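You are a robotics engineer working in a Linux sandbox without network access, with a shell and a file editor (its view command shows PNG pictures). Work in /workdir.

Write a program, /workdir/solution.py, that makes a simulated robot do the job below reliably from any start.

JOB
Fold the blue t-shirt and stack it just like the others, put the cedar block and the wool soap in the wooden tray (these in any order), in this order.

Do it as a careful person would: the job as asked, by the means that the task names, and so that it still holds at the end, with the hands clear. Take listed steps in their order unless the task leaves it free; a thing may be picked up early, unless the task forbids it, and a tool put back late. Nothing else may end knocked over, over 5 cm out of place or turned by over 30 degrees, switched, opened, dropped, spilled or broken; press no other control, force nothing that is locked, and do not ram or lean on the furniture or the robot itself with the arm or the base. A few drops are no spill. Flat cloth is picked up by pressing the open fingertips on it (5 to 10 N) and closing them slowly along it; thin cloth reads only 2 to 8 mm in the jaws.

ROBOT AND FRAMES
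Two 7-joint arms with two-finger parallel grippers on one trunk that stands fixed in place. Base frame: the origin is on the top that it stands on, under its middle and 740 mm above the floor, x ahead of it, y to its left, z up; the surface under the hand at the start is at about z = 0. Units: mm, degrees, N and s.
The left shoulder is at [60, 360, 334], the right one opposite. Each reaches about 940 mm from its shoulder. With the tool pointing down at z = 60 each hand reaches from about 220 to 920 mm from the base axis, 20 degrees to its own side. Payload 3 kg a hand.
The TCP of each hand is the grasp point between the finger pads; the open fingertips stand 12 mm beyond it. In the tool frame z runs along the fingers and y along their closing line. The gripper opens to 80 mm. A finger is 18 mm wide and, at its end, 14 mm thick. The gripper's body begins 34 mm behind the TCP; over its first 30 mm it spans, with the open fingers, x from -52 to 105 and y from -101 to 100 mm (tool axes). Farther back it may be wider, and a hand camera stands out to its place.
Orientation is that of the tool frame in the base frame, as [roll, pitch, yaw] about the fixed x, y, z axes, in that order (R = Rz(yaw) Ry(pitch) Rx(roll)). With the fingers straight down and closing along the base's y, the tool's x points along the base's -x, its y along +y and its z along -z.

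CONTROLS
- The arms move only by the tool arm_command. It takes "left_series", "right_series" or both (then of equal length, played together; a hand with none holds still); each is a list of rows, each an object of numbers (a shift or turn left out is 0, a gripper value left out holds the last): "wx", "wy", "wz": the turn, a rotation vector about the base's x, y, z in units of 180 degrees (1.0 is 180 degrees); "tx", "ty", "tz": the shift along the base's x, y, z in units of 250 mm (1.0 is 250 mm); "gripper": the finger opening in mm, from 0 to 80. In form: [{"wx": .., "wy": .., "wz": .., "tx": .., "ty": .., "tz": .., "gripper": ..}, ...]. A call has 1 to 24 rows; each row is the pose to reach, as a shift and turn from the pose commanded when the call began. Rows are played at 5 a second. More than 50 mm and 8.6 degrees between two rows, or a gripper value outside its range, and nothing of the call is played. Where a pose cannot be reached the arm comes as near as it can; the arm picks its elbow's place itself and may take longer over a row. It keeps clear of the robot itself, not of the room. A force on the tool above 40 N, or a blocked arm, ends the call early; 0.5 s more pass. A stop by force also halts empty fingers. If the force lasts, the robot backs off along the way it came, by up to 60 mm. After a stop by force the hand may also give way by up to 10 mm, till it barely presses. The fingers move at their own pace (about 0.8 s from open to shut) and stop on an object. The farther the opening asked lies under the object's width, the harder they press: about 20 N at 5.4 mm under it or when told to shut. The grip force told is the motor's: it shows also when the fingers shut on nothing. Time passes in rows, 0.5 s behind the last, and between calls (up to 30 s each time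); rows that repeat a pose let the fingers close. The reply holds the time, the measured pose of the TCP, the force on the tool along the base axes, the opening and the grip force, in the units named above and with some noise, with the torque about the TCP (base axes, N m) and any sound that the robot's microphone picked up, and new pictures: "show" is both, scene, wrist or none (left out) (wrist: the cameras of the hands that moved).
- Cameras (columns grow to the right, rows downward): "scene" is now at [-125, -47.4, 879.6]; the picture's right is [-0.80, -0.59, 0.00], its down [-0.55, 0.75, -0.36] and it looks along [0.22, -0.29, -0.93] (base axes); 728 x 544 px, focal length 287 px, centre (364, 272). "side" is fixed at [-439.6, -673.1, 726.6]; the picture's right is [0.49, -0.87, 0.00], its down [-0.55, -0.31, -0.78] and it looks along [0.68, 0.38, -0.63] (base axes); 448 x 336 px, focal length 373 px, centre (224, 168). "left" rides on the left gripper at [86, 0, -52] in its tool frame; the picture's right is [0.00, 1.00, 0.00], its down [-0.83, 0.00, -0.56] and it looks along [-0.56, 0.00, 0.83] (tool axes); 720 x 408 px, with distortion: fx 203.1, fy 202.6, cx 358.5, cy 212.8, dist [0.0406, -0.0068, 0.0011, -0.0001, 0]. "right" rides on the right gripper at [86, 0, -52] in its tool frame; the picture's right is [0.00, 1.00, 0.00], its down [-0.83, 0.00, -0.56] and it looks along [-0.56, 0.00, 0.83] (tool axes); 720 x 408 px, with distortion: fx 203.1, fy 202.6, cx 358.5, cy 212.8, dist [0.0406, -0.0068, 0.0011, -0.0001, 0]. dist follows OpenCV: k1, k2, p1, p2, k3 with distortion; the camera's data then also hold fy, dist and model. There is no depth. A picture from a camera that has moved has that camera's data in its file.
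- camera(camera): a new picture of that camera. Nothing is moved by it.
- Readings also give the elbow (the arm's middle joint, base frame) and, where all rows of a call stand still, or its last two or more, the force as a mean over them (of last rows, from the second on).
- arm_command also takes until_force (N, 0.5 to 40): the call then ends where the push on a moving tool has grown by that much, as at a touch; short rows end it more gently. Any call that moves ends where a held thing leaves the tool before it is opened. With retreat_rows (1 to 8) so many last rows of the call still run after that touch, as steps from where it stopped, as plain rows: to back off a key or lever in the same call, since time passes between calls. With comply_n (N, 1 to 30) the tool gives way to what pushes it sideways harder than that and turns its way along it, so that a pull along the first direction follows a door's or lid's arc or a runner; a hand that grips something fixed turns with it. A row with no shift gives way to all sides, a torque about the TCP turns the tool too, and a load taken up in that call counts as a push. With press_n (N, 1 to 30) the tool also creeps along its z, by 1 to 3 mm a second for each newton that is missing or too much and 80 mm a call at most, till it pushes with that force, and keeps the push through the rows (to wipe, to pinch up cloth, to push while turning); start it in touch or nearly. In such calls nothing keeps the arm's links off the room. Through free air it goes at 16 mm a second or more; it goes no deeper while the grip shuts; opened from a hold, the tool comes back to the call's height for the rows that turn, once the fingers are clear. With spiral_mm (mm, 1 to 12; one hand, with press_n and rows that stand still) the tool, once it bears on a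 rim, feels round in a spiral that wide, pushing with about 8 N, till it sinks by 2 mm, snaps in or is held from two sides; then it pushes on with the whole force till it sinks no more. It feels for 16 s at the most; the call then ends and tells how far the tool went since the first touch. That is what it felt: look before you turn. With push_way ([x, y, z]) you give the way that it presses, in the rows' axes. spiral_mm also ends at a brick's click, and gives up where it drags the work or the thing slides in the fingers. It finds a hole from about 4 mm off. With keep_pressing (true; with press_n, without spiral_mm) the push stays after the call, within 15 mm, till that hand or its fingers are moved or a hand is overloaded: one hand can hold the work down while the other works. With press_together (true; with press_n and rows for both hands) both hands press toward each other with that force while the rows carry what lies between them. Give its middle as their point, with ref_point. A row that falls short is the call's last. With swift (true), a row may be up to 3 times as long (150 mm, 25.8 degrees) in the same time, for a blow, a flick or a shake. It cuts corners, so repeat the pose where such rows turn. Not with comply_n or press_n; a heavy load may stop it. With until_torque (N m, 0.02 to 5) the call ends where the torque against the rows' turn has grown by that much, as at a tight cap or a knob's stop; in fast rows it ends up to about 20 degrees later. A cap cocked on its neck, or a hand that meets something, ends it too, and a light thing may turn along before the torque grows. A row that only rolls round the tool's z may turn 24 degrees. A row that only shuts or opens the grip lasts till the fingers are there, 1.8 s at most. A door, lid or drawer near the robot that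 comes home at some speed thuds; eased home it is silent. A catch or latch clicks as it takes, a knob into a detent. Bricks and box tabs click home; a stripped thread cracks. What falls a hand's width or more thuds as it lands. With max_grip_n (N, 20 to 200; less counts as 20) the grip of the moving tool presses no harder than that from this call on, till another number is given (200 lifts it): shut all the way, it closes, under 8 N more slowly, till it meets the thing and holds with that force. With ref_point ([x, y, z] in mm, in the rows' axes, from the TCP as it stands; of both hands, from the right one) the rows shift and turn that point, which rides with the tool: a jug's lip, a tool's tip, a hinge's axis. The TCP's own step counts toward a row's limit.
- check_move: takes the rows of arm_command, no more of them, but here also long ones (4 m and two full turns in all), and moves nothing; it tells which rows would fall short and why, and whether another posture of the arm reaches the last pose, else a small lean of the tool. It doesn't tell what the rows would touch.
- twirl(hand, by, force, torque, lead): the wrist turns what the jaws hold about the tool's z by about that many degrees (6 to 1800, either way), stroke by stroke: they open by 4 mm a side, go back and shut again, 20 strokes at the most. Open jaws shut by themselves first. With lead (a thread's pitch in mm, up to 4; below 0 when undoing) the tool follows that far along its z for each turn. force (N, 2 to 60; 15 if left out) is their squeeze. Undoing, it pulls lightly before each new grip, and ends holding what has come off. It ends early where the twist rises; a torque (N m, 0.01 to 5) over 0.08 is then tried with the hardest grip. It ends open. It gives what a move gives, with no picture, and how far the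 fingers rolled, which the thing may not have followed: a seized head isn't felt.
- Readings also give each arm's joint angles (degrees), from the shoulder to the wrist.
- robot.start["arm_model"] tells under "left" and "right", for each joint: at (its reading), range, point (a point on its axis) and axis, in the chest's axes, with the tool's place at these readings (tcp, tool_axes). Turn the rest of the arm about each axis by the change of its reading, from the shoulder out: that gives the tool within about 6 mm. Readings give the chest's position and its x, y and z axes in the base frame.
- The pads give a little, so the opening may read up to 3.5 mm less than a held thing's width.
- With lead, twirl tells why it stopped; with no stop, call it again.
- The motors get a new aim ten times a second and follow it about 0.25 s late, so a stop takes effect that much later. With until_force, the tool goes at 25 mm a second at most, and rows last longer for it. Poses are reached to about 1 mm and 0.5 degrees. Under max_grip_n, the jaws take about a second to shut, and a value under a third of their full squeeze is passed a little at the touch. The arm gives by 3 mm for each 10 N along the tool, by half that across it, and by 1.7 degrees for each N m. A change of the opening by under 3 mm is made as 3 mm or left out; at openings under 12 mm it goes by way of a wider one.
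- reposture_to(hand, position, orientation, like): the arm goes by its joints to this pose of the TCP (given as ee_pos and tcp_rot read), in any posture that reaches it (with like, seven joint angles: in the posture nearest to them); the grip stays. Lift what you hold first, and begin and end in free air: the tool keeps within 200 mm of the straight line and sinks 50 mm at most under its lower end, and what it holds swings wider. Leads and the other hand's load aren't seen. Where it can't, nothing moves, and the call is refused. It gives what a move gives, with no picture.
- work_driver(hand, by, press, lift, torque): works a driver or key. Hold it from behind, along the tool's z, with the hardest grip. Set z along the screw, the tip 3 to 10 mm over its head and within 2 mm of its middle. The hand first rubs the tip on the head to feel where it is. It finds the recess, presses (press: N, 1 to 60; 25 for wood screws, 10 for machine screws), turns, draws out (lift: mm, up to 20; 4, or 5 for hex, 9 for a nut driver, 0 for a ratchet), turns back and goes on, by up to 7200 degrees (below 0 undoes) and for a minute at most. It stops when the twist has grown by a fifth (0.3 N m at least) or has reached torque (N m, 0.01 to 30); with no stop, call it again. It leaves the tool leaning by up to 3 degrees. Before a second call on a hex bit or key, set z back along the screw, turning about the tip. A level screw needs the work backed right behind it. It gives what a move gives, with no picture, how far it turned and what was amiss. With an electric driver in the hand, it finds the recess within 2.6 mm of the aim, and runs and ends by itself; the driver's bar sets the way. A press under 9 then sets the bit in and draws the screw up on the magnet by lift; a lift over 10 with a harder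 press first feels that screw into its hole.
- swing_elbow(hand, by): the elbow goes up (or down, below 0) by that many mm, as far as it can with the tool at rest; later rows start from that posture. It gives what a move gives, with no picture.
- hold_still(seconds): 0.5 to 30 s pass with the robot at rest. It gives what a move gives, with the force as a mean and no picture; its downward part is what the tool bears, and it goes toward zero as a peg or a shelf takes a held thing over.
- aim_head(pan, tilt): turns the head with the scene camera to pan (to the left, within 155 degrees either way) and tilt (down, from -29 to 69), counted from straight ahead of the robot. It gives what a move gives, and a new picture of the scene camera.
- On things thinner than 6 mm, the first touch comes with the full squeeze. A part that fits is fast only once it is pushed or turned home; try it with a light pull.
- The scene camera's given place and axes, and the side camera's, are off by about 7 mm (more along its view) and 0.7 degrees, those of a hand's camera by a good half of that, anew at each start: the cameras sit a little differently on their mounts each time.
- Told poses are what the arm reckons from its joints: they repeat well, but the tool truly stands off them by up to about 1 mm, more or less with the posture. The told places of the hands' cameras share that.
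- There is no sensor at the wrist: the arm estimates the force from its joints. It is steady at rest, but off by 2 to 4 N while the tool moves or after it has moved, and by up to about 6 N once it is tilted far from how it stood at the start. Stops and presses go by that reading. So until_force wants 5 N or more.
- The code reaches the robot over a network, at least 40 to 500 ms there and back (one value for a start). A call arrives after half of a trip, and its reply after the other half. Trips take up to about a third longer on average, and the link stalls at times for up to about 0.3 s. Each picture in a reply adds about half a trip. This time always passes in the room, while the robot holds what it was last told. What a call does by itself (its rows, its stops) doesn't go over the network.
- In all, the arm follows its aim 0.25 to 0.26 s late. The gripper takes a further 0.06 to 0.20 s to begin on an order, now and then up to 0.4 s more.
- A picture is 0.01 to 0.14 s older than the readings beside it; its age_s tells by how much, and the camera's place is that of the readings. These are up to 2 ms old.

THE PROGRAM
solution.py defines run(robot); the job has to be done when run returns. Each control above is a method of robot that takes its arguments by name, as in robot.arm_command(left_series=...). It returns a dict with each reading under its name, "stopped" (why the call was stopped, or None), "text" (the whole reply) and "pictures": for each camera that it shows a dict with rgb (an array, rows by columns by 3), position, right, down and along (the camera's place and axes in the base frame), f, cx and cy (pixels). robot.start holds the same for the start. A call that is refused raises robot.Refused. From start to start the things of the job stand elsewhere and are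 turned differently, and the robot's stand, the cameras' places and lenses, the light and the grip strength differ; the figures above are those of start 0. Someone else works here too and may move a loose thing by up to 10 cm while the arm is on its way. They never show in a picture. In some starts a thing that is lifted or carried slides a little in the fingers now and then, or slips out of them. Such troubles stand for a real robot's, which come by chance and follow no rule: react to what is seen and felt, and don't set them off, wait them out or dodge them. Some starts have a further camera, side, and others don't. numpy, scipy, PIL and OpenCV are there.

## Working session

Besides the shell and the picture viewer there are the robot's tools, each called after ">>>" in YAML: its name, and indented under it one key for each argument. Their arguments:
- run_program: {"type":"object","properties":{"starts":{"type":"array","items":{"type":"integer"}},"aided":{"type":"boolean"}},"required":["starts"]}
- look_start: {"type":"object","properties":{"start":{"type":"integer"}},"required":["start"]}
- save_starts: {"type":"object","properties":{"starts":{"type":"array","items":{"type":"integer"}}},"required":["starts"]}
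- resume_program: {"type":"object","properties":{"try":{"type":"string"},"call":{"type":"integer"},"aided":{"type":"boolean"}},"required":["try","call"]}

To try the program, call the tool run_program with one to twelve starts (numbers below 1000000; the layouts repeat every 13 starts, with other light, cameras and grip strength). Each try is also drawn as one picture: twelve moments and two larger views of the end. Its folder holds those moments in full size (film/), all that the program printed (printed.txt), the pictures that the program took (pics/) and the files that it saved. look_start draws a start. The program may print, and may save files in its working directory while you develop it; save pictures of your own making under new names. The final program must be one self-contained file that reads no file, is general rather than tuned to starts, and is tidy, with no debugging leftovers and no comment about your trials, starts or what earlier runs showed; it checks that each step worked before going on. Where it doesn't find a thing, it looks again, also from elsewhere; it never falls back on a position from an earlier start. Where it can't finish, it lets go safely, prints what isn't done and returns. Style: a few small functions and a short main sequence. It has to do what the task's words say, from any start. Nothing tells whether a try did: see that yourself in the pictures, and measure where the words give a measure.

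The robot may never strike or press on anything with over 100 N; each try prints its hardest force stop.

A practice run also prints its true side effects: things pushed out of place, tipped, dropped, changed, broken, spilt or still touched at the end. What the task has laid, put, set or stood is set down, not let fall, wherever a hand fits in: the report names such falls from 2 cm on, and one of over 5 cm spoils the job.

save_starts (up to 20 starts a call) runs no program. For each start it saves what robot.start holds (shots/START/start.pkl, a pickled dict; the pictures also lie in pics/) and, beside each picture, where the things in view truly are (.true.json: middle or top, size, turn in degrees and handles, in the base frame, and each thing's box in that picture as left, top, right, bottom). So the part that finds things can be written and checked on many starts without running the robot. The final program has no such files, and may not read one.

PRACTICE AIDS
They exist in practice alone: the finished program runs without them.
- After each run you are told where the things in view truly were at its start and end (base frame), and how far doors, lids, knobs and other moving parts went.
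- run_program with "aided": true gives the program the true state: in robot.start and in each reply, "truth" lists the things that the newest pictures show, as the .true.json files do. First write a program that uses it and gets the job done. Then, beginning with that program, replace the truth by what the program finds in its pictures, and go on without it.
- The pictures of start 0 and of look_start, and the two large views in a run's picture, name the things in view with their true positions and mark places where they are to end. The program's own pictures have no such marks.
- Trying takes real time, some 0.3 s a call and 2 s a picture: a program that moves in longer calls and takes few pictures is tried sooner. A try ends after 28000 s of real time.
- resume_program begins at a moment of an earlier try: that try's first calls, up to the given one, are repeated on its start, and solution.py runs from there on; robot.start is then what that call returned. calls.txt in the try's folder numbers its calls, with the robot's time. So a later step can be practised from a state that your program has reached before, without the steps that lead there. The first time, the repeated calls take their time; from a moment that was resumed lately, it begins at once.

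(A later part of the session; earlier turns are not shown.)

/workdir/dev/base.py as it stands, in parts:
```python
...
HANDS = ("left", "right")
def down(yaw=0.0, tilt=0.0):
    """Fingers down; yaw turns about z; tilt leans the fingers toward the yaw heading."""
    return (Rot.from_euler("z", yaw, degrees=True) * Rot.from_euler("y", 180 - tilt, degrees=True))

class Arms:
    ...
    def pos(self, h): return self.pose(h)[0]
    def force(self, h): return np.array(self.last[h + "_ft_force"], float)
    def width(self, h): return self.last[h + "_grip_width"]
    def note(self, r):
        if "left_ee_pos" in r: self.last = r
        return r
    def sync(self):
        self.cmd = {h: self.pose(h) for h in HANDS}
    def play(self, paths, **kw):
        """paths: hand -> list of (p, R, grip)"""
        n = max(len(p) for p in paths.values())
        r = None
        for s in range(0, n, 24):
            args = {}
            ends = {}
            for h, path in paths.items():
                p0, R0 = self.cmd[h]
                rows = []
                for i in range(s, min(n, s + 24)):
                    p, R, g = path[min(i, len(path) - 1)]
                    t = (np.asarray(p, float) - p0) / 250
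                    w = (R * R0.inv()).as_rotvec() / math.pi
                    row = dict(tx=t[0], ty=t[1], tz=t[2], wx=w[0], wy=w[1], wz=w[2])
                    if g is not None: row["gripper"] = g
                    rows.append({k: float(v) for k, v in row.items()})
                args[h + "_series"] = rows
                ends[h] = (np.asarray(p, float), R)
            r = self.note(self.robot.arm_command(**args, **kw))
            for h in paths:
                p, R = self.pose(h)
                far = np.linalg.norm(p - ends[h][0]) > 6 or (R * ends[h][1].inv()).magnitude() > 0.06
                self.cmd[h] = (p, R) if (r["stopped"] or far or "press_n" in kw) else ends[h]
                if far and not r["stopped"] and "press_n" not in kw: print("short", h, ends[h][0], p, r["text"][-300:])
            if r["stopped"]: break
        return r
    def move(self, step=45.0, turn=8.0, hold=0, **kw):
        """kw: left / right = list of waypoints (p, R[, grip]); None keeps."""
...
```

View /workdir/pics/t.png

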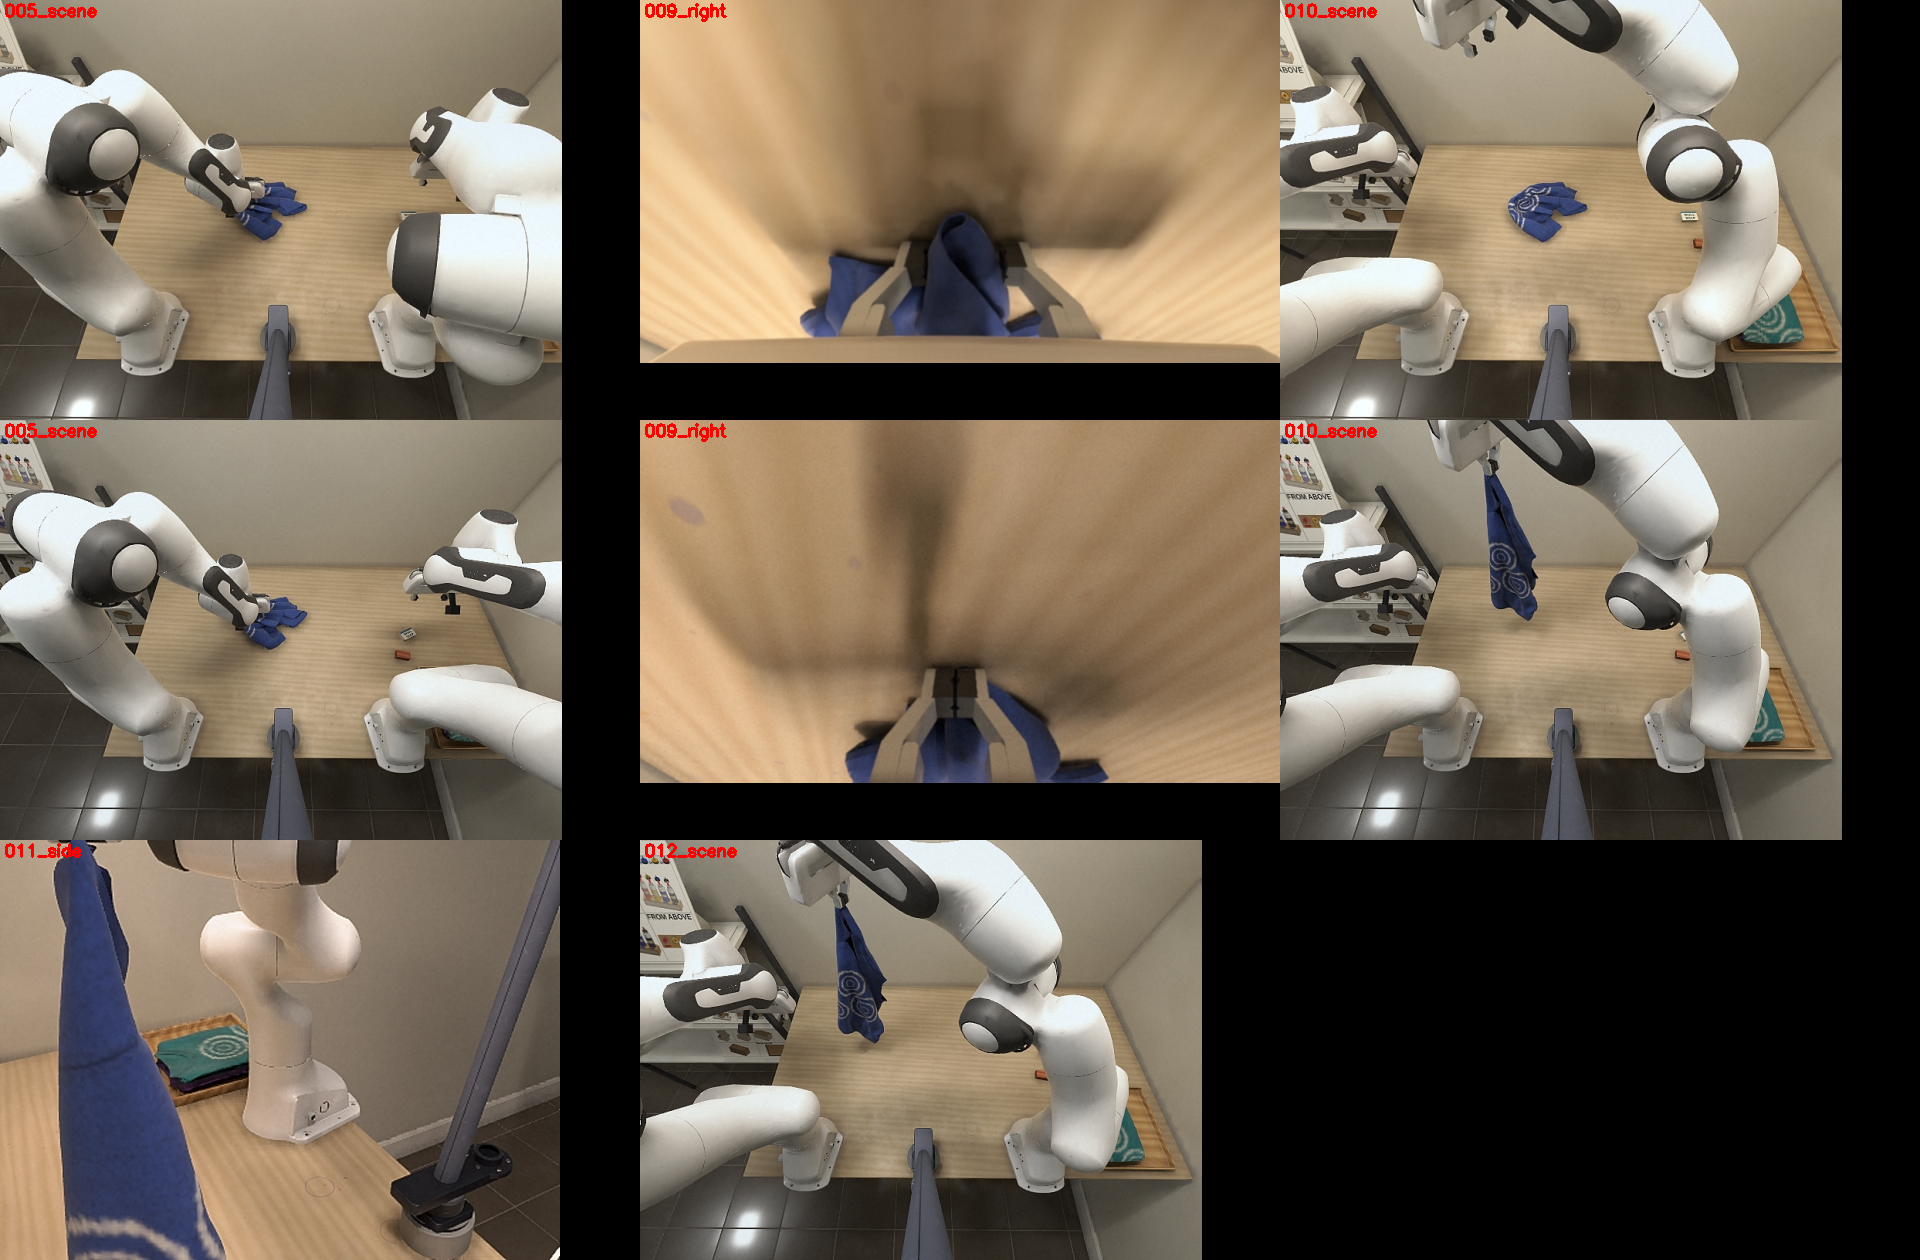

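```bash
cd /workdir; cat > dev/e1.py <<'EOF'
def run(robot):
    A = Arms(robot)
    A.move(left=([450, 200, 60], down(-45), 50), right=[([400, -300, 250], down(0)), ([450, -200, 60], down(45), 50)])
    for z in (20, 16, 14, 13, 12, 11, 10, 9):
        r = A.move(left=([450, 200, z], None), right=([450, -200, z], None), hold=2)
        print(z, r["stopped"], [(A.pos(h)[2], r.get(h + "_mean force")) for h in HANDS])
        if r["stopped"]: break
    r = A.move(left=([450, 200, 11], None), right=([450, -200, 11], None), hold=2)
    for g in (40, 30, 20, 0):
        r = A.move(left=(None, None, g), right=(None, None, g), hold=1)
        print(g, r["time"], r["stopped"], [(A.pos(h)[2], A.width(h), A.force(h)) for h in HANDS])
    A.move(left=([450, 200, 30], None, 50), right=([450, -200, 30], None, 50), hold=2)
    for z0 in (17, 14):
        A.move(left=([450, 200, z0], None, 50), right=([450, -200, z0], None, 50), hold=2)
        r = A.move(left=(None, None), right=(None, None), hold=5, press_n=6)
        print("press", z0, r["time"], r["stopped"], [(A.pos(h)[2], A.width(h), A.force(h)) for h in HANDS])
        r = A.play({h: [(A.cmd[h][0], A.cmd[h][1], g) for g in (42, 34, 26, 18, 10, 0, 0)] for h in HANDS}, press_n=6)
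        print("press", z0, r["time"], r["stopped"], [(A.pos(h)[2], A.width(h), A.force(h)) for h in HANDS])
        A.move(left=([450, 200, 30], None, 50), right=([450, -200, 30], None, 50), hold=2)
    for x, y in ((250, 100), (650, 150), (600, -50), (300, 400)):
        A.move(left=[([x, y, 40], None)], right=[([x, y - 400, 40], None)] if y > 0 else [([450, -350, 100], None)])
        A.move(left=[([x, y, 18], None)], right=[([x, y - 400, 18], None)] if y > 0 else [([450, -350, 100], None)], hold=1)
        f0 = [A.force(h) for h in HANDS]
        r = A.move(left=[([x, y, 11], None)], right=[([x, y - 400, 11], None)] if y > 0 else [([450, -350, 100], None)], hold=2, step=2)
        print(x, y, r["stopped"], [(A.pos(h)[2], A.force(h), f) for h, f in zip(HANDS, f0)])
        A.move(left=[([x, y, 60], None)], right=[([x, y - 400, 60], None)] if y > 0 else [([450, -350, 100], None)])
EOF
cat dev/base.py dev/e1.py > solution.py
```

```text
(no output)
```

>>> run_program:
  starts: [5,9,2]
  aided: true

```text
start 5: the program crashed; ended at 34 s after 28 calls; force stops 0; side effects: none; picture: runs/006_start5/film.png
truly, at the start (base frame, mm): blue tie-dyed t-shirt middle [172.0, -134.0, 32.0], its own corners (two of the hem, then the upper outer ends) [[251.0, -129.0, 1.0], [179.0, -139.0, 1.0], [123.0, -36.0, 1.0], [227.0, -211.0, 1.0]], the middle of its top edge [88.0, -112.0, 5.0], 21% lying open; cedar block middle [296.0, -481.0, 10.0], turned -96.0 degrees; market tray top [106.0, -631.0, 6.0], turned -89.0 degrees; wool soap middle [400.0, -459.0, 10.0], turned -89.0 degrees; folded teal t-shirt middle [102.0, -595.0, 37.0], turned -89.0 degrees; folded purple t-shirt middle [110.0, -593.0, 16.0], turned -90.0 degrees; wooden tray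 middle [106.0, -631.0, 11.0], turned -89.0 degrees
truly, at the end (base frame, mm): blue tie-dyed t-shirt middle [172.0, -134.0, 32.0], its own corners (two of the hem, then the upper outer ends) [[251.0, -129.0, 1.0], [179.0, -139.0, 1.0], [123.0, -36.0, 1.0], [227.0, -211.0, 1.0]], the middle of its top edge [88.0, -112.0, 5.0], 21% lying open; cedar block middle [296.0, -481.0, 10.0], turned -96.0 degrees; wool soap middle [400.0, -459.0, 10.0], turned -89.0 degrees; folded teal t-shirt middle [102.0, -595.0, 37.0], turned -89.0 degrees; folded purple t-shirt middle [110.0, -593.0, 16.0], turned -90.0 degrees; wooden tray middle [106.0, -631.0, 11.0], turned -89.0 degrees; winder arm middle [320.0, 81.0, -408.0], turned 90.0 degrees
est press of base, trunk or arm so far: 41 N
stops so far: 1
short left [364.62727273 151.70909091  20.49090909] [387.5 162.3  21. ] ght joints allow a turn about the tool's z of: [180.0, 0.0]
the right forearm leant on something, up to 8 N
chest position: [0.0, 0.1, 334.0]
chest axes: [[1.0, 0.0, 0.0], [0.0, 1.0, 0.0], [0.0, 0.0, 1.0]]
head pan, tilt: [-43.2, 68.8]
hardest press of base, trunk or arm so far: 41 N
stops so far: 1
short right [ 294.42727273 -386.89090909  202.29090909] [ 304.2 -406.3  244.9] ght joints allow a turn about the tool's z of: [180.0, 0.0]
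the right forearm leant on something, up to 8 N
chest position: [0.0, 0.1, 334.0]
chest axes: [[1.0, 0.0, 0.0], [0.0, 1.0, 0.0], [0.0, 0.0, 1.0]]
head pan, tilt: [-43.2, 68.8]
hardest press of base, trunk or arm so far: 41 N
stops so far: 1
short left [339.15454545 140.21818182  18.38181818] [363.9 151.6  21.2] ght joints allow a turn about the tool's z of: [180.0, 0.0]
the right forearm leant on something, up to 8 N
chest position: [0.0, 0.1, 334.0]
chest axes: [[1.0, 0.0, 0.0], [0.0, 1.0, 0.0], [0.0, 0.0, 1.0]]
head pan, tilt: [-43.2, 68.8]
hardest press of base, trunk or arm so far: 41 N
stops so far: 1
short right [ 284.55454545 -367.58181818  159.78181818] [ 304.2 -406.3  244.8] ght joints allow a turn about the tool's z of: [180.0, 0.0]
the right forearm leant on something, up to 8 N
chest position: [0.0, 0.1, 334.0]
chest axes: [[1.0, 0.0, 0.0], [0.0, 1.0, 0.0], [0.0, 0.0, 1.0]]
head pan, tilt: [-43.2, 68.8]
hardest press of base, trunk or arm so far: 41 N
stops so far: 1
Traceback (most recent call last):
  File "solution.py", line 144, in run
    r = A.move(left=[([x, y, 11], None)], right=[([x, y - 400, 11], None)] if y > 0 else [([450, -350, 100], None)], hold=2, step=2)
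  File "solution.py", line 77, in move
    return self.play(paths, **kw)
           ~~~~~~~~~^^^^^^^^^^^^^
  File "solution.py", line 47, in play
    r = self.note(self.robot.arm_command(**args, **kw))
                  ~~~~~~~~~~~~~~~~~~~~~~^^^^^^^^^^^^^^
Refused: row 1 steps farther than a row can; nothing moved

start 9: the program crashed; ended at 58 s after 32 calls; force stops 4, the hardest at 40 N; side effects: none; picture: runs/006_start9/film.png
truly, at the start (base frame, mm): blue tie-dyed t-shirt middle [172.0, -134.0, 32.0], its own corners (two of the hem, then the upper outer ends) [[251.0, -129.0, 1.0], [179.0, -139.0, 1.0], [123.0, -36.0, 1.0], [227.0, -211.0, 1.0]], the middle of its top edge [88.0, -112.0, 5.0], 21% lying open; cedar block middle [289.0, -445.0, 10.0], turned -101.0 degrees; wool soap middle [377.0, -483.0, 10.0], turned -63.0 degrees; folded teal t-shirt middle [103.0, -596.0, 37.0], turned -90.0 degrees; folded purple t-shirt middle [111.0, -595.0, 16.0], turned -91.0 degrees; wooden tray middle [107.0, -632.0, 11.0], turned -90.0 degrees
truly, at the end (base frame, mm): blue tie-dyed t-shirt middle [172.0, -134.0, 32.0], its own corners (two of the hem, then the upper outer ends) [[251.0, -129.0, 1.0], [179.0, -139.0, 1.0], [123.0, -36.0, 1.0], [227.0, -211.0, 1.0]], the middle of its top edge [88.0, -112.0, 5.0], 21% lying open; cedar block middle [289.0, -445.0, 10.0], turned -101.0 degrees; wool soap middle [377.0, -483.0, 10.0], turned -63.0 degrees
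: [[1.0, 0.0, 0.0], [0.0, 1.0, 0.0], [0.0, 0.0, 1.0]]
head pan, tilt: [-45.1, 64.3]
stops so far: 4, the hardest at 40 N
short left [581.864 140.82   29.972] [560.8 138.9  36.3] rees)
left joints allow a turn about the tool's z of: [230.0, -180.0]
right joints allow a turn about the tool's z of: [310.0, -10.0]
chest position: [-0.1, -0.2, 334.2]
chest axes: [[1.0, 0.0, 0.0], [0.0, 1.0, 0.0], [0.0, 0.0, 1.0]]
head pan, tilt: [-45.1, 64.3]
stops so far: 4, the hardest at 40 N
short right [ 551.944 -262.376   33.372] [ 518.1 -266.9   39.2] rees)
left joints allow a turn about the tool's z of: [230.0, -180.0]
right joints allow a turn about the tool's z of: [310.0, -10.0]
chest position: [-0.1, -0.2, 334.2]
chest axes: [[1.0, 0.0, 0.0], [0.0, 1.0, 0.0], [0.0, 0.0, 1.0]]
head pan, tilt: [-45.1, 64.3]
stops so far: 4, the hardest at 40 N
short left [613.928 145.14   21.044] [582.7 140.8  29.2] rees)
left joints allow a turn about the tool's z of: [220.0, -180.0]
right joints allow a turn about the tool's z of: [310.0, -10.0]
chest position: [-0.1, -0.2, 334.2]
chest axes: [[1.0, 0.0, 0.0], [0.0, 1.0, 0.0], [0.0, 0.0, 1.0]]
head pan, tilt: [-45.1, 64.3]
stops so far: 4, the hardest at 40 N
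short right [ 598.088 -256.552   22.844] [ 522.2 -266.1   37.3] rees)
left joints allow a turn about the tool's z of: [220.0, -180.0]
right joints allow a turn about the tool's z of: [310.0, -10.0]
chest position: [-0.1, -0.2, 334.2]
chest axes: [[1.0, 0.0, 0.0], [0.0, 1.0, 0.0], [0.0, 0.0, 1.0]]
head pan, tilt: [-45.1, 64.3]
stops so far: 4, the hardest at 40 N
Traceback (most recent call last):
  File "solution.py", line 144, in run
    r = A.move(left=[([x, y, 11], None)], right=[([x, y - 400, 11], None)] if y > 0 else [([450, -350, 100], None)], hold=2, step=2)
  File "solution.py", line 77, in move
    return self.play(paths, **kw)
           ~~~~~~~~~^^^^^^^^^^^^^
  File "solution.py", line 47, in play
    r = self.note(self.robot.arm_command(**args, **kw))
                  ~~~~~~~~~~~~~~~~~~~~~~^^^^^^^^^^^^^^
Refused: row 1 steps farther than a row can; nothing moved

start 2: the program crashed; ended at 44 s after 32 calls; force stops 3, the hardest at 40 N; side effects: none; picture: runs/006_start2/film.png
truly, at the start (base frame, mm): blue tie-dyed t-shirt middle [172.0, -134.0, 32.0], its own corners (two of the hem, then the upper outer ends) [[251.0, -129.0, 1.0], [179.0, -139.0, 1.0], [123.0, -36.0, 1.0], [227.0, -211.0, 1.0]], the middle of its top edge [88.0, -112.0, 5.0], 21% lying open; cedar block middle [311.0, -460.0, 10.0], turned -95.0 degrees; market tray top [115.0, -647.0, 6.0], turned -95.0 degrees; wool soap middle [369.0, -469.0, 10.0], turned -97.0 degrees
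truly, at the end (base frame, mm): blue tie-dyed t-shirt middle [172.0, -134.0, 32.0], its own corners (two of the hem, then the upper outer ends) [[251.0, -129.0, 1.0], [179.0, -139.0, 1.0], [123.0, -36.0, 1.0], [227.0, -211.0, 1.0]], the middle of its top edge [88.0, -112.0, 5.0], 21% lying open; cedar block middle [311.0, -460.0, 10.0], turned -95.0 degrees; market tray top [115.0, -647.0, 6.0], turned -95.0 degrees; wool soap middle [369.0, -469.0, 10.0], turned -97.0 degrees
an, tilt: [-58.6, 62.5]
stops so far: 3, the hardest at 40 N
short left [579.33902439 141.08780488  31.08780488] [560.1 138.8  36.6] 
left joints allow a turn about the tool's z of: [230.0, -180.0]
right joints allow a turn about the tool's z of: [0.0, -340.0]
chest position: [-0.0, 0.1, 334.2]
chest axes: [[1.0, -0.0001, 0.0], [0.0001, 1.0, 0.0], [0.0, 0.0, 1.0]]
head pan, tilt: [-58.6, 62.5]
stops so far: 3, the hardest at 40 N
short right [ 538.24390244 -264.5          34.41219512] [ 503.4 -269.3   40.4] 
left joints allow a turn about the tool's z of: [230.0, -180.0]
right joints allow a turn about the tool's z of: [0.0, -340.0]
chest position: [-0.0, 0.1, 334.2]
chest axes: [[1.0, -0.0001, 0.0], [0.0001, 1.0, 0.0], [0.0, 0.0, 1.0]]
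head pan, tilt: [-58.6, 62.5]
stops so far: 3, the hardest at 40 N
short left [608.57804878 144.77560976  22.77560976] [579.8 140.9  30.6] egrees)
left joints allow a turn about the tool's z of: [220.0, -180.0]
right joints allow a turn about the tool's z of: [0.0, -340.0]
chest position: [-0.0, 0.1, 334.2]
chest axes: [[1.0, 0.0, 0.0], [0.0, 1.0, 0.0], [0.0, 0.0, 1.0]]
head pan, tilt: [-58.6, 62.5]
stops so far: 3, the hardest at 40 N
short right [ 584.48780488 -258.5          24.72439024] [ 510.9 -269.2   37.1] egrees)
left joints allow a turn about the tool's z of: [220.0, -180.0]
right joints allow a turn about the tool's z of: [0.0, -340.0]
chest position: [-0.0, 0.1, 334.2]
chest axes: [[1.0, 0.0, 0.0], [0.0, 1.0, 0.0], [0.0, 0.0, 1.0]]
head pan, tilt: [-58.6, 62.5]
stops so far: 3, the hardest at 40 N
Traceback (most recent call last):
  File "solution.py", line 144, in run
    r = A.move(left=[([x, y, 11], None)], right=[([x, y - 400, 11], None)] if y > 0 else [([450, -350, 100], None)], hold=2, step=2)
  File "solution.py", line 77, in move
    return self.play(paths, **kw)
           ~~~~~~~~~^^^^^^^^^^^^^
  File "solution.py", line 47, in play
    r = self.note(self.robot.arm_command(**args, **kw))
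                  ~~~~~~~~~~~~~~~~~~~~~~^^^^^^^^^^^^^^
Refused: row 1 steps farther than a row can; nothing moved
```

```bash
cd /workdir; for s in 5 9 2; do echo == $s; grep -v -E "^(chest|head|stops so|left joints|right joints|hardest)" runs/006_start$s/printed.txt | sed 's/np.float64//g; s/array//g' | cut -c1-330 | head -26; done
```

```text
== 5
short left [450. 200.  60.] [458.5 143.3 111.1] body; short by 18.0 mm and 0.0 degrees)
short right [ 450. -200.   60.] [ 304.3 -404.3  259.2] body; short by 18.0 mm and 0.0 degrees)
short left [450. 200.  20.] [457.1 150.5  99.8] obot's body; short by 43.0 mm and 0.0 degrees)
short right [ 450. -200.   20.] [ 304.1 -404.9  259.2] obot's body; short by 43.0 mm and 0.0 degrees)
20 None [((99.8), None), ((259.2), None)]
short left [450. 200.  16.] [456.8 156.6  89.9] obot's body; short by 44.0 mm and 0.0 degrees)
short right [ 450. -200.   16.] [ 304.1 -404.9  259.3] obot's body; short by 44.0 mm and 0.0 degrees)
16 None [((89.9), None), ((259.3), None)]
short left [450. 200.  14.] [455.5 162.3  80.1] obot's body; short by 44.0 mm and 0.0 degrees)
short right [ 450. -200.   14.] [ 304.1 -404.9  259.3] obot's body; short by 44.0 mm and 0.0 degrees)
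14 None [((80.1), None), ((259.3), None)]
short left [450. 200.  13.] [454.8 166.9  71.3] obot's body; short by 44.0 mm and 0.0 degrees)
short right [ 450. -200.   13.] [ 304.1 -404.9  259.3] obot's body; short by 44.0 mm and 0.0 degrees)
13 None [((71.3), None), ((259.3), None)]
short left [450. 200.  12.] [454.  170.8  64.4] obot's body; short by 44.0 mm and 0.0 degrees)
short right [ 450. -200.   12.] [ 304.1 -404.9  259.3] obot's body; short by 44.0 mm and 0.0 degrees)
12 None [((64.4), None), ((259.3), None)]
short left [450. 200.  11.] [453.6 174.5  57.4] obot's body; short by 44.0 mm and 0.0 degrees)
short right [ 450. -200.   11.] [ 304.1 -404.9  259.3] obot's body; short by 44.0 mm and 0.0 degrees)
11 None [((57.4), None), ((259.3), None)]
short left [450. 200.  10.] [453.7 177.4  52. ] obot's body; short by 44.0 mm and 0.0 degrees)
short right [ 450. -200.   10.] [ 304.1 -404.9  259.3] obot's body; short by 44.0 mm and 0.0 degrees)
10 None [((52.0), None), ((259.3), None)]
short left [450. 200.   9.] [452.8 180.7  46.2] obot's body; short by 44.0 mm and 0.0 degrees)
short right [ 450. -200.    9.] [ 304.1 -404.9  259.3] obot's body; short by 44.0 mm and 0.0 degrees)
9 None [((46.2), None), ((259.3), None)]
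== 9
20 None [((19.6), [0.0, 0.18, 0.62]), ((20.2), [1.24, 0.83, 0.57])]
16 None [((16.0), [0.91, 0.42, -0.69]), ((15.7), [1.63, -0.27, 1.84])]
14 None [((13.9), [0.46, -0.31, 0.8]), ((13.8), [1.68, -0.33, 1.93])]
13 None [((12.8), [0.07, -0.41, 0.03]), ((12.7), [1.9, -0.28, 1.53])]
12 None [((11.9), [-1.24, 0.44, 0.53]), ((12.2), [2.09, -0.5, 2.83])]
11 None [((11.9), [-1.83, 0.62, 3.06]), ((12.2), [1.79, -0.5, 4.18])]
10 None [((11.9), [-2.91, 0.99, 5.96]), ((12.2), [0.82, -0.99, 6.92])]
9 None [((11.9), [-3.82, 1.36, 8.8]), ((12.2), [-0.25, -1.5, 9.73])]
40 19.7 stopped in row 1 (left hand): the force on the tool passed its limit at 40 N (the readings are from after the stop); the commanded pose is now the measured one [((11.9), 49.0, ([-0.8,  0.9,  1.4])), ((12.2), 39.8, ([2.5, 0. , 0.6]))]
30 21.2 None [((11.9), 29.9, ([-1.6,  1.3,  1.2])), ((12.2), 29.9, ([2.7, 0. , 0.6]))]
20 22.8 None [((11.9), 19.9, ([-1.8,  0.1,  0.8])), ((12.2), 19.9, ([ 2.5, -0.1,  0.5]))]
0 24.5 None [((11.9), 0.0, ([-1.6,  0.7,  0.7])), ((12.2), 0.0, ([ 2.6, -0.1,  0.6]))]
press 17 29.4 stopped in row 4 (left hand): the force on the tool passed its limit at 40 N (the readings are from after the stop); the commanded pose is now the measured one [((12.1), 49.6, ([-1. ,  0.5,  1.2])), ((14.6), 50.4, ([1.8, 1.3, 0.9]))]
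press 17 31.4 stopped in row 4 (left hand): the force on the tool passed its limit at 40 N (the readings are from after the stop); the commanded pose is now the measured one [((12.0), 17.6, ([-0.3,  0.8,  1.8])), ((13.0), 18.4, ([0.7, 2.1, 1. ]))]
press 14 36.7 None [((12.0), 49.4, ([-0.7,  1.4,  5.6])), ((12.5), 50.3, ([1.5, 0.8, 5.6]))]
press 14 38.3 stopped in row 2 (left hand): the force on the tool passed its limit at 40 N (the readings are from after the stop); the commanded pose is now the measured one [((12.1), 37.4, ([ 1.1, -0.5, -0.2])), ((12.5), 34.3, ([1.9, 1.2, 4.2]))]
250 100 None [((11.8), ([-0.3,  0.8,  3.3]), ([ 2.2, -1.5, -0.3])), ((12.2), ([2.9, 2.3, 4.9]), ([3.6, 2.2, 3.2]))]
short left [650. 150.  40.] [516.3 132.6  46.4] rees)
short right [ 650. -250.   40.] [ 497.4 -269.4   46.3] rees)
short left [650. 150.  18.] [549.8 136.5  38.9] rees)
short right [ 650. -250.   18.] [ 505.8 -268.2   43.9] rees)
short left [581.864 140.82   29.972] [560.8 138.9  36.3] rees)
short right [ 551.944 -262.376   33.372] [ 518.1 -266.9   39.2] rees)
short left [613.928 145.14   21.044] [582.7 140.8  29.2] rees)
short right [ 598.088 -256.552   22.844] [ 522.2 -266.1   37.3] rees)
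Traceback (most recent call last):
== 2
20 None [((19.8), [1.97, 0.36, 0.66]), ((20.1), [-1.72, 0.6, -0.03])]
16 None [((15.7), [0.78, 0.35, 0.54]), ((15.6), [-1.67, 1.06, 1.11])]
14 None [((13.8), [0.47, 0.4, 0.81]), ((13.5), [-1.55, 1.27, 1.34])]
13 None [((12.6), [0.44, 0.29, 0.86]), ((12.6), [-1.72, 1.53, 1.41])]
12 None [((12.2), [0.2, 0.27, 2.44]), ((12.3), [-1.88, 0.91, 4.06])]
11 None [((12.2), [0.1, 0.31, 4.1]), ((12.3), [-2.0, 0.98, 4.83])]
10 None [((12.2), [-1.0, 0.74, 7.01]), ((12.3), [-2.93, 0.71, 7.83])]
9 None [((12.2), [-1.87, 1.09, 9.74]), ((12.3), [-3.84, 0.35, 10.68])]
40 15.4 stopped in row 1 (left hand): the force on the tool passed its limit at 40 N (the readings are from after the stop); the commanded pose is now the measured one [((12.2), 48.0, ([ 0.5, -0.4,  1.1])), ((12.3), 40.0, ([-1.8,  1.6,  0.8]))]
30 16.8 None [((12.2), 29.8, ([0.3, 0.2, 1. ])), ((12.3), 30.1, ([-1.8,  1.7,  0.8]))]
20 17.9 None [((12.2), 19.8, ([0.4, 0. , 0.8])), ((12.3), 19.8, ([-1.8,  1.7,  0.7]))]
0 19.3 None [((12.2), 0.0, ([0.3, 0. , 0.9])), ((12.3), 0.0, ([-1.9,  1.7,  0.7]))]
press 17 23.4 None [((12.4), 50.2, ([ 0. , -0.1,  3.4])), ((12.1), 49.9, ([-1.3, -0.4,  4.8]))]
press 17 24.3 stopped in row 1 (left hand): the force on the tool passed its limit at 40 N (the readings are from after the stop); the commanded pose is now the measured one [((12.4), 46.4, ([ 1.2, -1.7,  0.9])), ((12.7), 41.9, ([-0.2,  0.4,  0.2]))]
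press 14 28.4 None [((12.2), 49.9, ([-1.8,  0.4,  7.3])), ((12.2), 49.6, ([-0.4,  1.9,  4.7]))]
press 14 29.4 stopped in row 2 (left hand): the force on the tool passed its limit at 40 N (the readings are from after the stop); the commanded pose is now the measured one [((12.3), 41.9, ([ 0.1, -0.2,  1. ])), ((12.2), 33.6, ([-0.8,  1.6,  1.7]))]
250 100 None [((12.4), ([0.6, 0.6, 3.2]), ([ 1.4, -0.2,  0. ])), ((12.2), ([-0.5,  0.8,  5.3]), ([-1.8,  1. ,  0.1]))]
short left [650. 150.  40.] [517.4 133.1  46.7] )
short right [ 650. -250.   40.] [ 482.8 -271.2   47.6] )
short left [650. 150.  18.] [550.1 137.4  39.4] egrees)
short right [ 650. -250.   18.] [ 492.  -270.5   44.1] egrees)
short left [579.33902439 141.08780488  31.08780488] [560.1 138.8  36.6] 
short right [ 538.24390244 -264.5          34.41219512] [ 503.4 -269.3   40.4] 
short left [608.57804878 144.77560976  22.77560976] [579.8 140.9  30.6] egrees)
short right [ 584.48780488 -258.5          24.72439024] [ 510.9 -269.2   37.1] egrees)
Traceback (most recent call last):
```

```bash
cd /workdir; cat > dev/e1.py <<'EOF'
HOME_Q = {"left": [0, -15, 0, 140, 0, 50, 0], "right": [0, -15, 0, 140, 0, 50, 0]}
def q(A): return [(np.round(A.pos(h)).astype(int).tolist(), np.round(A.last[h + "_joint angles"]).astype(int).tolist(), np.round(A.last[h + "_elbow"]).astype(int).tolist()) for h in HANDS]
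def extra(r):
    return [l for l in r["text"].split("\n") if not l.startswith(("time", "left_", "right_", "chest", "head", "left joints", "right joints"))]
def run(robot):
    A = Arms(robot)
    print(q(A))
    for h, p in (("right", [430, -500, 300]), ("left", [450, 400, 300])):
        try:
            r = A.note(robot.reposture_to(hand=h, position=p, orientation=[180, 0, 180], like=HOME_Q[h]))
            print(r["time"], q(A), extra(r))
        except robot.Refused as e:
            print("refused", e)
    A.sync()
    for h, s in (("right", -1), ("left", 1)):
        for p, R in (([450, s * 100, 250], down(-s * 30)), ([450, -s * 100, 520], down(-s * 45)), ([450, -s * 100, 500], down(-s * 60, 45)), ([450, s * 100, 150], down(-s * 90, 80)), ([450, s * 200, 60], down(-s * 90)), ([660, s * 200, 60], down(0)), ([400, s * 230, 450], down(0)), ([260, s * 50, 60], down(-s * 45)), ([450, s * 400, 300], down(0))):
            r = A.move(**{h: (p, R)})
            print(r["time"], q(A)[h == "right"], extra(r))
    for p, R in (([400, -550, 300], down(-30)), ([330, -600, 250], down(0, -34)), ([215, -600, 120], down(0, -45)), ([150, -600, 250], down(0, -45)), ([20, -600, 290], down(0, -20)), ([215, -600, 120], down(0, -65)), ([215, -600, 120], down(0, -20)), ([215, -600, 120], down(0, 0)), ([150, -720, 120], down(-45, 0)), ([100, -720, 120], down(-90, 0)),):
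        r = A.move(right=(p, R))
        print(r["time"], q(A)[1], extra(r))
EOF
sed -i 's/                if far and not r\["stopped"\] and "press_n" not in kw: print.*/                if far and not r["stopped"] and "press_n" not in kw: print("short", h, ends[h][0], p); bad = True/; s/            ends = {}/            ends = {}; bad = False/; s/            if r\["stopped"\]: break/            if r["stopped"] or bad: break/' dev/base.py
cat dev/base.py dev/e1.py > solution.py
```

```text
(no output)
```

>>> run_program:
  starts: [5,1,2]
  aided: true

```text
start 5: the program ran to its end; ended at 71 s after 30 calls; force stops 0; side effects: none; picture: runs/007_start5/film.png
truly, at the start (base frame, mm): blue tie-dyed t-shirt middle [172.0, -134.0, 32.0], its own corners (two of the hem, then the upper outer ends) [[251.0, -129.0, 1.0], [179.0, -139.0, 1.0], [123.0, -36.0, 1.0], [227.0, -211.0, 1.0]], the middle of its top edge [88.0, -112.0, 5.0], 21% lying open; cedar block middle [296.0, -481.0, 10.0], turned -96.0 degrees; market tray top [106.0, -631.0, 6.0], turned -89.0 degrees; wool soap middle [400.0, -459.0, 10.0], turned -89.0 degrees; folded teal t-shirt middle [102.0, -595.0, 37.0], turned -89.0 degrees; folded purple t-shirt middle [110.0, -593.0, 16.0], turned -90.0 degrees; wooden tray middle [106.0, -631.0, 11.0], turned -89.0 degrees
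truly, at the end (base frame, mm): blue tie-dyed t-shirt middle [172.0, -134.0, 32.0], its own corners (two of the hem, then the upper outer ends) [[251.0, -129.0, 1.0], [179.0, -139.0, 1.0], [123.0, -36.0, 1.0], [227.0, -211.0, 1.0]], the middle of its top edge [88.0, -112.0, 5.0], 21% lying open; cedar block middle [296.0, -481.0, 10.0], turned -96.0 degrees; market tray top [106.0, -631.0, 6.0], turned -89.0 degrees; wool soap middle [400.0, -459.0, 10.0], turned -89.0 degrees; wooden tray middle [106.0, -631.0, 11.0], turned -89.0 degrees; folded teal t-shirt middle [102.0, -595.0, 37.0], turned -89.0 degrees; folded purple t-shirt middle [110.0, -593.0, 16.0], turned -90.0 degrees
68, 283], [-80, -42, -9, 164, -7, 58, -83], [22, -213, 623])]
3.0 [([484, -25, 265], [37, 8, 5, 118, -1, 54, 43], [157, 277, 635]), ([430, -500, 300], [-5, -25, -15, 149, -8, 56, -14], [-4, -376, 654])] []
5.0 [([450, 401, 300], [-5, -25, -1, 150, -1, 56, -6], [0, 356, 655]), ([430, -500, 300], [-5, -25, -15, 149, -8, 56, -14], [-4, -376, 654])] []
7.6 ([449, -100, 250], [21, -7, 13, 140, 2, 47, 2], [91, -329, 658]) []
9.8 ([449, 100, 520], [30, 10, 23, 79, -4, 92, 7], [156, -268, 632]) []
11.6 ([449, 99, 500], [32, -14, 16, 125, 26, 25, -30], [50, -339, 660]) []
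14.2 ([449, -101, 150], [39, 20, -28, 145, 101, 85, -161], [221, -280, 606]) []
17.0 ([450, -201, 60], [70, 21, -40, 149, 42, 20, -98], [168, -218, 607]) []
20.1 ([660, -201, 59], [61, 52, -49, 107, 53, 48, -17], [253, -145, 487]) []
22.9 ([400, -230, 449], [138, 54, -138, 133, 32, 92, -13], [-68, -173, 569]) []
26.4 ([260, -51, 59], [146, 47, -72, 153, 81, 44, -42], [-101, -156, 531]) []
29.3 ([450, -401, 301], [114, 45, -125, 147, 39, 68, -37], [45, -158, 590]) []
31.4 ([450, 99, 250], [15, -7, 19, 140, 3, 47, 1], [90, 324, 657]) []
33.8 ([451, -101, 520], [25, 11, 28, 78, -5, 92, 8], [163, 268, 630]) []
35.6 ([450, -101, 500], [27, -14, 21, 124, 29, 26, -32], [47, 333, 659]) []
38.0 ([450, 99, 150], [28, 18, -17, 145, 100, 82, -162], [226, 299, 609]) []
40.8 ([451, 200, 60], [61, 18, -32, 149, 33, 18, -91], [179, 236, 612]) []
43.9 ([660, 199, 59], [56, 48, -44, 107, 47, 45, -13], [261, 163, 501]) []
46.9 ([400, 229, 449], [139, 53, -138, 133, 32, 92, -12], [-68, 177, 572]) []
50.2 ([260, 49, 59], [145, 46, -71, 153, 80, 43, -41], [-95, 156, 537]) []
53.8 ([450, 398, 299], [115, 44, -125, 147, 38, 68, -36], [43, 163, 594]) []
55.2 ([399, -551, 300], [96, 41, -129, 148, 35, 65, -27], [107, -186, 606]) []
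57.1 ([330, -601, 250], [78, 23, -113, 140, -1, 75, -41], [153, -286, 638]) []
58.8 ([214, -600, 120], [43, 16, -81, 156, -15, 58, -31], [189, -350, 634]) []
60.2 ([149, -600, 250], [85, 42, -129, 162, -7, 72, -57], [139, -195, 604]) []
61.7 ([19, -600, 289], [73, 64, -156, 174, 2, 66, -97], [167, -129, 539]) []
64.0 ([214, -600, 120], [51, 75, -72, 144, 28, 79, -70], [316, -166, 392]) []
65.9 ([215, -601, 120], [61, 56, -90, 164, 56, 56, -88], [261, -171, 508]) []
67.2 ([214, -601, 120], [63, 47, -99, 170, 72, 49, -104], [232, -199, 560]) []
69.0 ([149, -720, 120], [24, 47, -88, 155, 70, 51, -78], [305, -342, 549]) []
70.9 ([99, -720, 120], [18, 52, -89, 156, 74, 55, -43], [323, -360, 528]) []

start 1: the program ran to its end; ended at 73 s after 30 calls; force stops 0; side effects: none; picture: runs/007_start1/film.png
truly, at the start (base frame, mm): blue tie-dyed t-shirt middle [172.0, -134.0, 32.0], its own corners (two of the hem, then the upper outer ends) [[251.0, -129.0, 1.0], [179.0, -139.0, 1.0], [123.0, -36.0, 1.0], [227.0, -211.0, 1.0]], the middle of its top edge [88.0, -112.0, 5.0], 21% lying open; cedar block middle [299.0, -473.0, 10.0], turned -111.0 degrees; market tray top [120.0, -618.0, 6.0], turned -90.0 degrees; wool soap middle [399.0, -484.0, 10.0], turned -97.0 degrees; folded teal t-shirt middle [116.0, -582.0, 37.0], turned -89.0 degrees; folded purple t-shirt middle [124.0, -580.0, 16.0], turned -90.0 degrees; wooden tray middle [120.0, -618.0, 11.0], turned -90.0 degrees
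truly, at the end (base frame, mm): blue tie-dyed t-shirt middle [172.0, -134.0, 32.0], its own corners (two of the hem, then the upper outer ends) [[251.0, -129.0, 1.0], [179.0, -139.0, 1.0], [123.0, -36.0, 1.0], [227.0, -211.0, 1.0]], the middle of its top edge [88.0, -112.0, 5.0], 21% lying open; cedar block middle [299.0, -473.0, 10.0], turned -111.0 degrees; market tray top [120.0, -618.0, 6.0], turned -90.0 degrees; wool soap middle [399.0, -484.0, 10.0], turned -97.0 degrees; wooden tray middle [120.0, -618.0, 11.0], turned -90.0 degrees; folded teal t-shirt middle [116.0, -582.0, 37.0], turned -89.0 degrees; folded purple t-shirt middle [124.0, -580.0, 16.0], turned -90.0 degrees
], [-51, -50, -39, 163, -32, 63, -63], [-105, -237, 587])]
2.4 [([553, -33, 368], [35, 13, 4, 96, -1, 71, 39], [182, 267, 622]), ([430, -500, 300], [-5, -25, -16, 149, -8, 56, -14], [-5, -377, 654])] []
4.9 [([450, 400, 299], [-5, -25, -1, 150, -1, 56, -5], [1, 356, 655]), ([430, -500, 300], [-5, -25, -16, 149, -8, 56, -14], [-5, -377, 654])] []
7.3 ([449, -99, 250], [21, -7, 12, 140, 2, 48, 2], [92, -328, 658]) []
9.5 ([450, 100, 521], [31, 10, 22, 78, -4, 92, 7], [158, -266, 631]) []
11.3 ([450, 100, 500], [33, -13, 16, 125, 26, 25, -30], [52, -338, 660]) []
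13.8 ([450, -100, 150], [38, 20, -27, 145, 102, 85, -161], [222, -280, 606]) []
16.7 ([450, -200, 61], [70, 20, -40, 148, 41, 20, -97], [169, -219, 608]) []
19.8 ([660, -200, 60], [60, 51, -49, 107, 52, 48, -17], [254, -148, 489]) []
22.6 ([400, -230, 450], [139, 54, -139, 133, 32, 92, -12], [-69, -175, 570]) []
25.9 ([260, -50, 60], [145, 46, -72, 153, 80, 44, -41], [-96, -156, 536]) []
29.5 ([450, -399, 300], [114, 45, -125, 147, 39, 68, -37], [45, -161, 592]) []
32.3 ([450, 101, 251], [15, -8, 19, 140, 4, 47, 1], [88, 325, 658]) []
35.2 ([450, -100, 521], [25, 11, 28, 78, -5, 92, 8], [161, 269, 631]) []
37.1 ([450, -100, 501], [27, -14, 21, 124, 29, 26, -31], [47, 334, 659]) []
39.7 ([450, 100, 151], [28, 19, -17, 145, 100, 82, -161], [226, 298, 608]) []
42.5 ([450, 200, 61], [61, 18, -32, 150, 32, 18, -91], [178, 238, 613]) []
45.6 ([660, 200, 61], [57, 48, -44, 107, 48, 45, -14], [259, 162, 501]) []
48.6 ([400, 230, 450], [140, 54, -139, 133, 32, 92, -12], [-70, 178, 572]) []
51.5 ([260, 50, 60], [147, 50, -73, 153, 83, 48, -42], [-114, 153, 518]) []
54.4 ([450, 400, 300], [112, 47, -123, 146, 41, 70, -39], [51, 148, 582]) []
56.0 ([399, -550, 300], [96, 41, -129, 148, 34, 66, -27], [107, -186, 606]) []
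57.8 ([330, -600, 250], [79, 22, -113, 140, -1, 76, -41], [152, -287, 639]) []
59.2 ([215, -599, 120], [42, 15, -81, 156, -16, 58, -30], [186, -355, 635]) []
60.9 ([150, -599, 250], [85, 41, -129, 162, -7, 73, -56], [138, -198, 607]) []
62.5 ([20, -599, 290], [73, 64, -157, 174, 1, 67, -96], [165, -129, 539]) []
64.9 ([215, -599, 120], [52, 74, -72, 144, 28, 79, -70], [315, -165, 394]) []
66.8 ([215, -599, 120], [61, 57, -90, 164, 56, 57, -87], [260, -169, 508]) []
68.7 ([216, -600, 121], [64, 48, -99, 170, 72, 50, -104], [233, -195, 557]) []
70.5 ([150, -720, 120], [24, 47, -88, 155, 70, 51, -78], [306, -341, 548]) []
72.5 ([100, -720, 120], [18, 51, -89, 157, 73, 55, -42], [320, -360, 531]) []

start 2: the program ran to its end; ended at 67 s after 30 calls; force stops 0; side effects: none; picture: runs/007_start2/film.png
truly, at the start (base frame, mm): blue tie-dyed t-shirt middle [172.0, -134.0, 32.0], its own corners (two of the hem, then the upper outer ends) [[251.0, -129.0, 1.0], [179.0, -139.0, 1.0], [123.0, -36.0, 1.0], [227.0, -211.0, 1.0]], the middle of its top edge [88.0, -112.0, 5.0], 21% lying open; cedar block middle [311.0, -460.0, 10.0], turned -95.0 degrees; market tray top [115.0, -647.0, 6.0], turned -95.0 degrees; wool soap middle [369.0, -469.0, 10.0], turned -97.0 degrees
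truly, at the end (base frame, mm): blue tie-dyed t-shirt middle [172.0, -134.0, 32.0], its own corners (two of the hem, then the upper outer ends) [[251.0, -129.0, 1.0], [179.0, -139.0, 1.0], [123.0, -36.0, 1.0], [227.0, -211.0, 1.0]], the middle of its top edge [88.0, -112.0, 5.0], 21% lying open; cedar block middle [311.0, -460.0, 10.0], turned -95.0 degrees; market tray top [115.0, -647.0, 6.0], turned -95.0 degrees; wool soap middle [369.0, -469.0, 10.0], turned -97.0 degrees; folded teal t-shirt middle [114.0, -611.0, 37.0], turned -95.0 degrees; wooden tray middle [115.0, -647.0, 11.0], turned -95.0 degrees; folded purple t-shirt middle [122.0, -614.0, 16.0], turned -96.0 degrees
, 365], [-21, -28, 0, 142, 0, 66, -21], [-11, -333, 652])]
1.2 [([596, -92, 330], [37, 28, 4, 79, -2, 73, 41], [234, 221, 573]), ([430, -500, 300], [-5, -25, -15, 149, -8, 56, -14], [-5, -376, 654])] []
4.0 [([450, 400, 300], [-5, -25, -1, 150, -1, 56, -5], [0, 357, 655]), ([430, -500, 300], [-5, -25, -15, 149, -8, 56, -15], [-5, -376, 654])] []
6.5 ([449, -100, 249], [21, -7, 13, 140, 2, 47, 2], [91, -328, 658]) []
8.7 ([449, 100, 520], [30, 10, 23, 79, -4, 92, 7], [157, -267, 632]) []
10.4 ([450, 100, 500], [32, -13, 16, 125, 26, 25, -30], [51, -338, 660]) []
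12.9 ([450, -100, 150], [38, 20, -27, 145, 102, 85, -161], [222, -280, 606]) []
15.6 ([451, -200, 60], [70, 21, -40, 148, 41, 20, -97], [169, -218, 607]) []
18.6 ([660, -200, 60], [60, 51, -48, 107, 52, 48, -16], [254, -148, 490]) []
21.4 ([400, -230, 449], [139, 54, -139, 133, 33, 92, -12], [-69, -176, 571]) []
24.6 ([260, -51, 60], [145, 46, -72, 153, 80, 44, -41], [-98, -156, 534]) []
27.4 ([451, -401, 300], [114, 44, -125, 147, 38, 68, -37], [46, -163, 594]) []
29.7 ([450, 99, 250], [15, -7, 19, 140, 3, 47, 1], [90, 325, 657]) []
31.9 ([450, -100, 520], [25, 11, 28, 78, -5, 92, 8], [161, 269, 631]) []
33.6 ([449, -100, 501], [27, -14, 21, 125, 28, 26, -31], [46, 334, 659]) []
36.0 ([450, 101, 151], [28, 18, -17, 145, 100, 82, -162], [225, 299, 609]) []
38.8 ([451, 200, 60], [61, 18, -32, 149, 34, 18, -92], [179, 237, 612]) []
41.7 ([661, 200, 60], [56, 48, -44, 107, 47, 45, -14], [261, 164, 501]) []
44.7 ([400, 230, 451], [139, 54, -139, 133, 32, 92, -12], [-69, 177, 571]) []
47.8 ([260, 50, 60], [145, 46, -72, 153, 80, 44, -41], [-95, 156, 537]) []
50.7 ([450, 400, 301], [115, 44, -126, 147, 38, 68, -36], [44, 165, 595]) []
52.2 ([400, -550, 300], [96, 41, -129, 148, 34, 65, -27], [107, -187, 607]) []
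54.0 ([330, -600, 250], [78, 22, -113, 140, -1, 76, -40], [153, -288, 639]) []
55.5 ([215, -600, 120], [42, 15, -81, 156, -17, 58, -29], [183, -357, 636]) []
57.0 ([151, -600, 250], [85, 41, -130, 162, -7, 73, -56], [137, -198, 607]) []
58.4 ([20, -600, 290], [73, 64, -157, 174, 1, 66, -96], [164, -129, 541]) []
60.5 ([215, -600, 119], [51, 74, -72, 144, 27, 79, -68], [317, -168, 398]) []
62.2 ([215, -600, 120], [61, 55, -90, 164, 55, 56, -86], [259, -174, 515]) []
63.4 ([214, -600, 120], [64, 45, -100, 170, 71, 47, -103], [227, -203, 567]) []
65.2 ([150, -720, 120], [24, 44, -88, 155, 68, 49, -77], [297, -345, 558]) []
67.0 ([100, -720, 120], [18, 50, -89, 157, 72, 53, -42], [315, -363, 538]) []
```

```bash
cd /workdir; head -4 runs/007_start*/printed.txt
```

```text
==> runs/007_start1/printed.txt <==
[([553, -34, 368], [35, 13, 4, 96, -1, 71, 39], [182, 267, 622]), ([66, -668, 270], [-51, -50, -39, 163, -32, 63, -63], [-105, -237, 587])]
2.4 [([553, -33, 368], [35, 13, 4, 96, -1, 71, 39], [182, 267, 622]), ([430, -500, 300], [-5, -25, -16, 149, -8, 56, -14], [-5, -377, 654])] []
4.9 [([450, 400, 299], [-5, -25, -1, 150, -1, 56, -5], [1, 356, 655]), ([430, -500, 300], [-5, -25, -16, 149, -8, 56, -14], [-5, -377, 654])] []
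7.3 ([449, -99, 250], [21, -7, 12, 140, 2, 48, 2], [92, -328, 658]) []

==> runs/007_start2/printed.txt <==
[([596, -92, 330], [37, 28, 4, 79, -2, 73, 41], [234, 221, 573]), ([431, -500, 365], [-21, -28, 0, 142, 0, 66, -21], [-11, -333, 652])]
1.2 [([596, -92, 330], [37, 28, 4, 79, -2, 73, 41], [234, 221, 573]), ([430, -500, 300], [-5, -25, -15, 149, -8, 56, -14], [-5, -376, 654])] []
4.0 [([450, 400, 300], [-5, -25, -1, 150, -1, 56, -5], [0, 357, 655]), ([430, -500, 300], [-5, -25, -15, 149, -8, 56, -15], [-5, -376, 654])] []
6.5 ([449, -100, 249], [21, -7, 13, 140, 2, 47, 2], [91, -328, 658]) []

==> runs/007_start5/printed.txt <==
[([484, -26, 265], [37, 8, 5, 118, -1, 54, 43], [157, 277, 634]), ([67, -668, 283], [-80, -42, -9, 164, -7, 58, -83], [22, -213, 623])]
3.0 [([484, -25, 265], [37, 8, 5, 118, -1, 54, 43], [157, 277, 635]), ([430, -500, 300], [-5, -25, -15, 149, -8, 56, -14], [-4, -376, 654])] []
5.0 [([450, 401, 300], [-5, -25, -1, 150, -1, 56, -6], [0, 356, 655]), ([430, -500, 300], [-5, -25, -15, 149, -8, 56, -14], [-4, -376, 654])] []
7.6 ([449, -100, 250], [21, -7, 13, 140, 2, 47, 2], [91, -329, 658]) []
```

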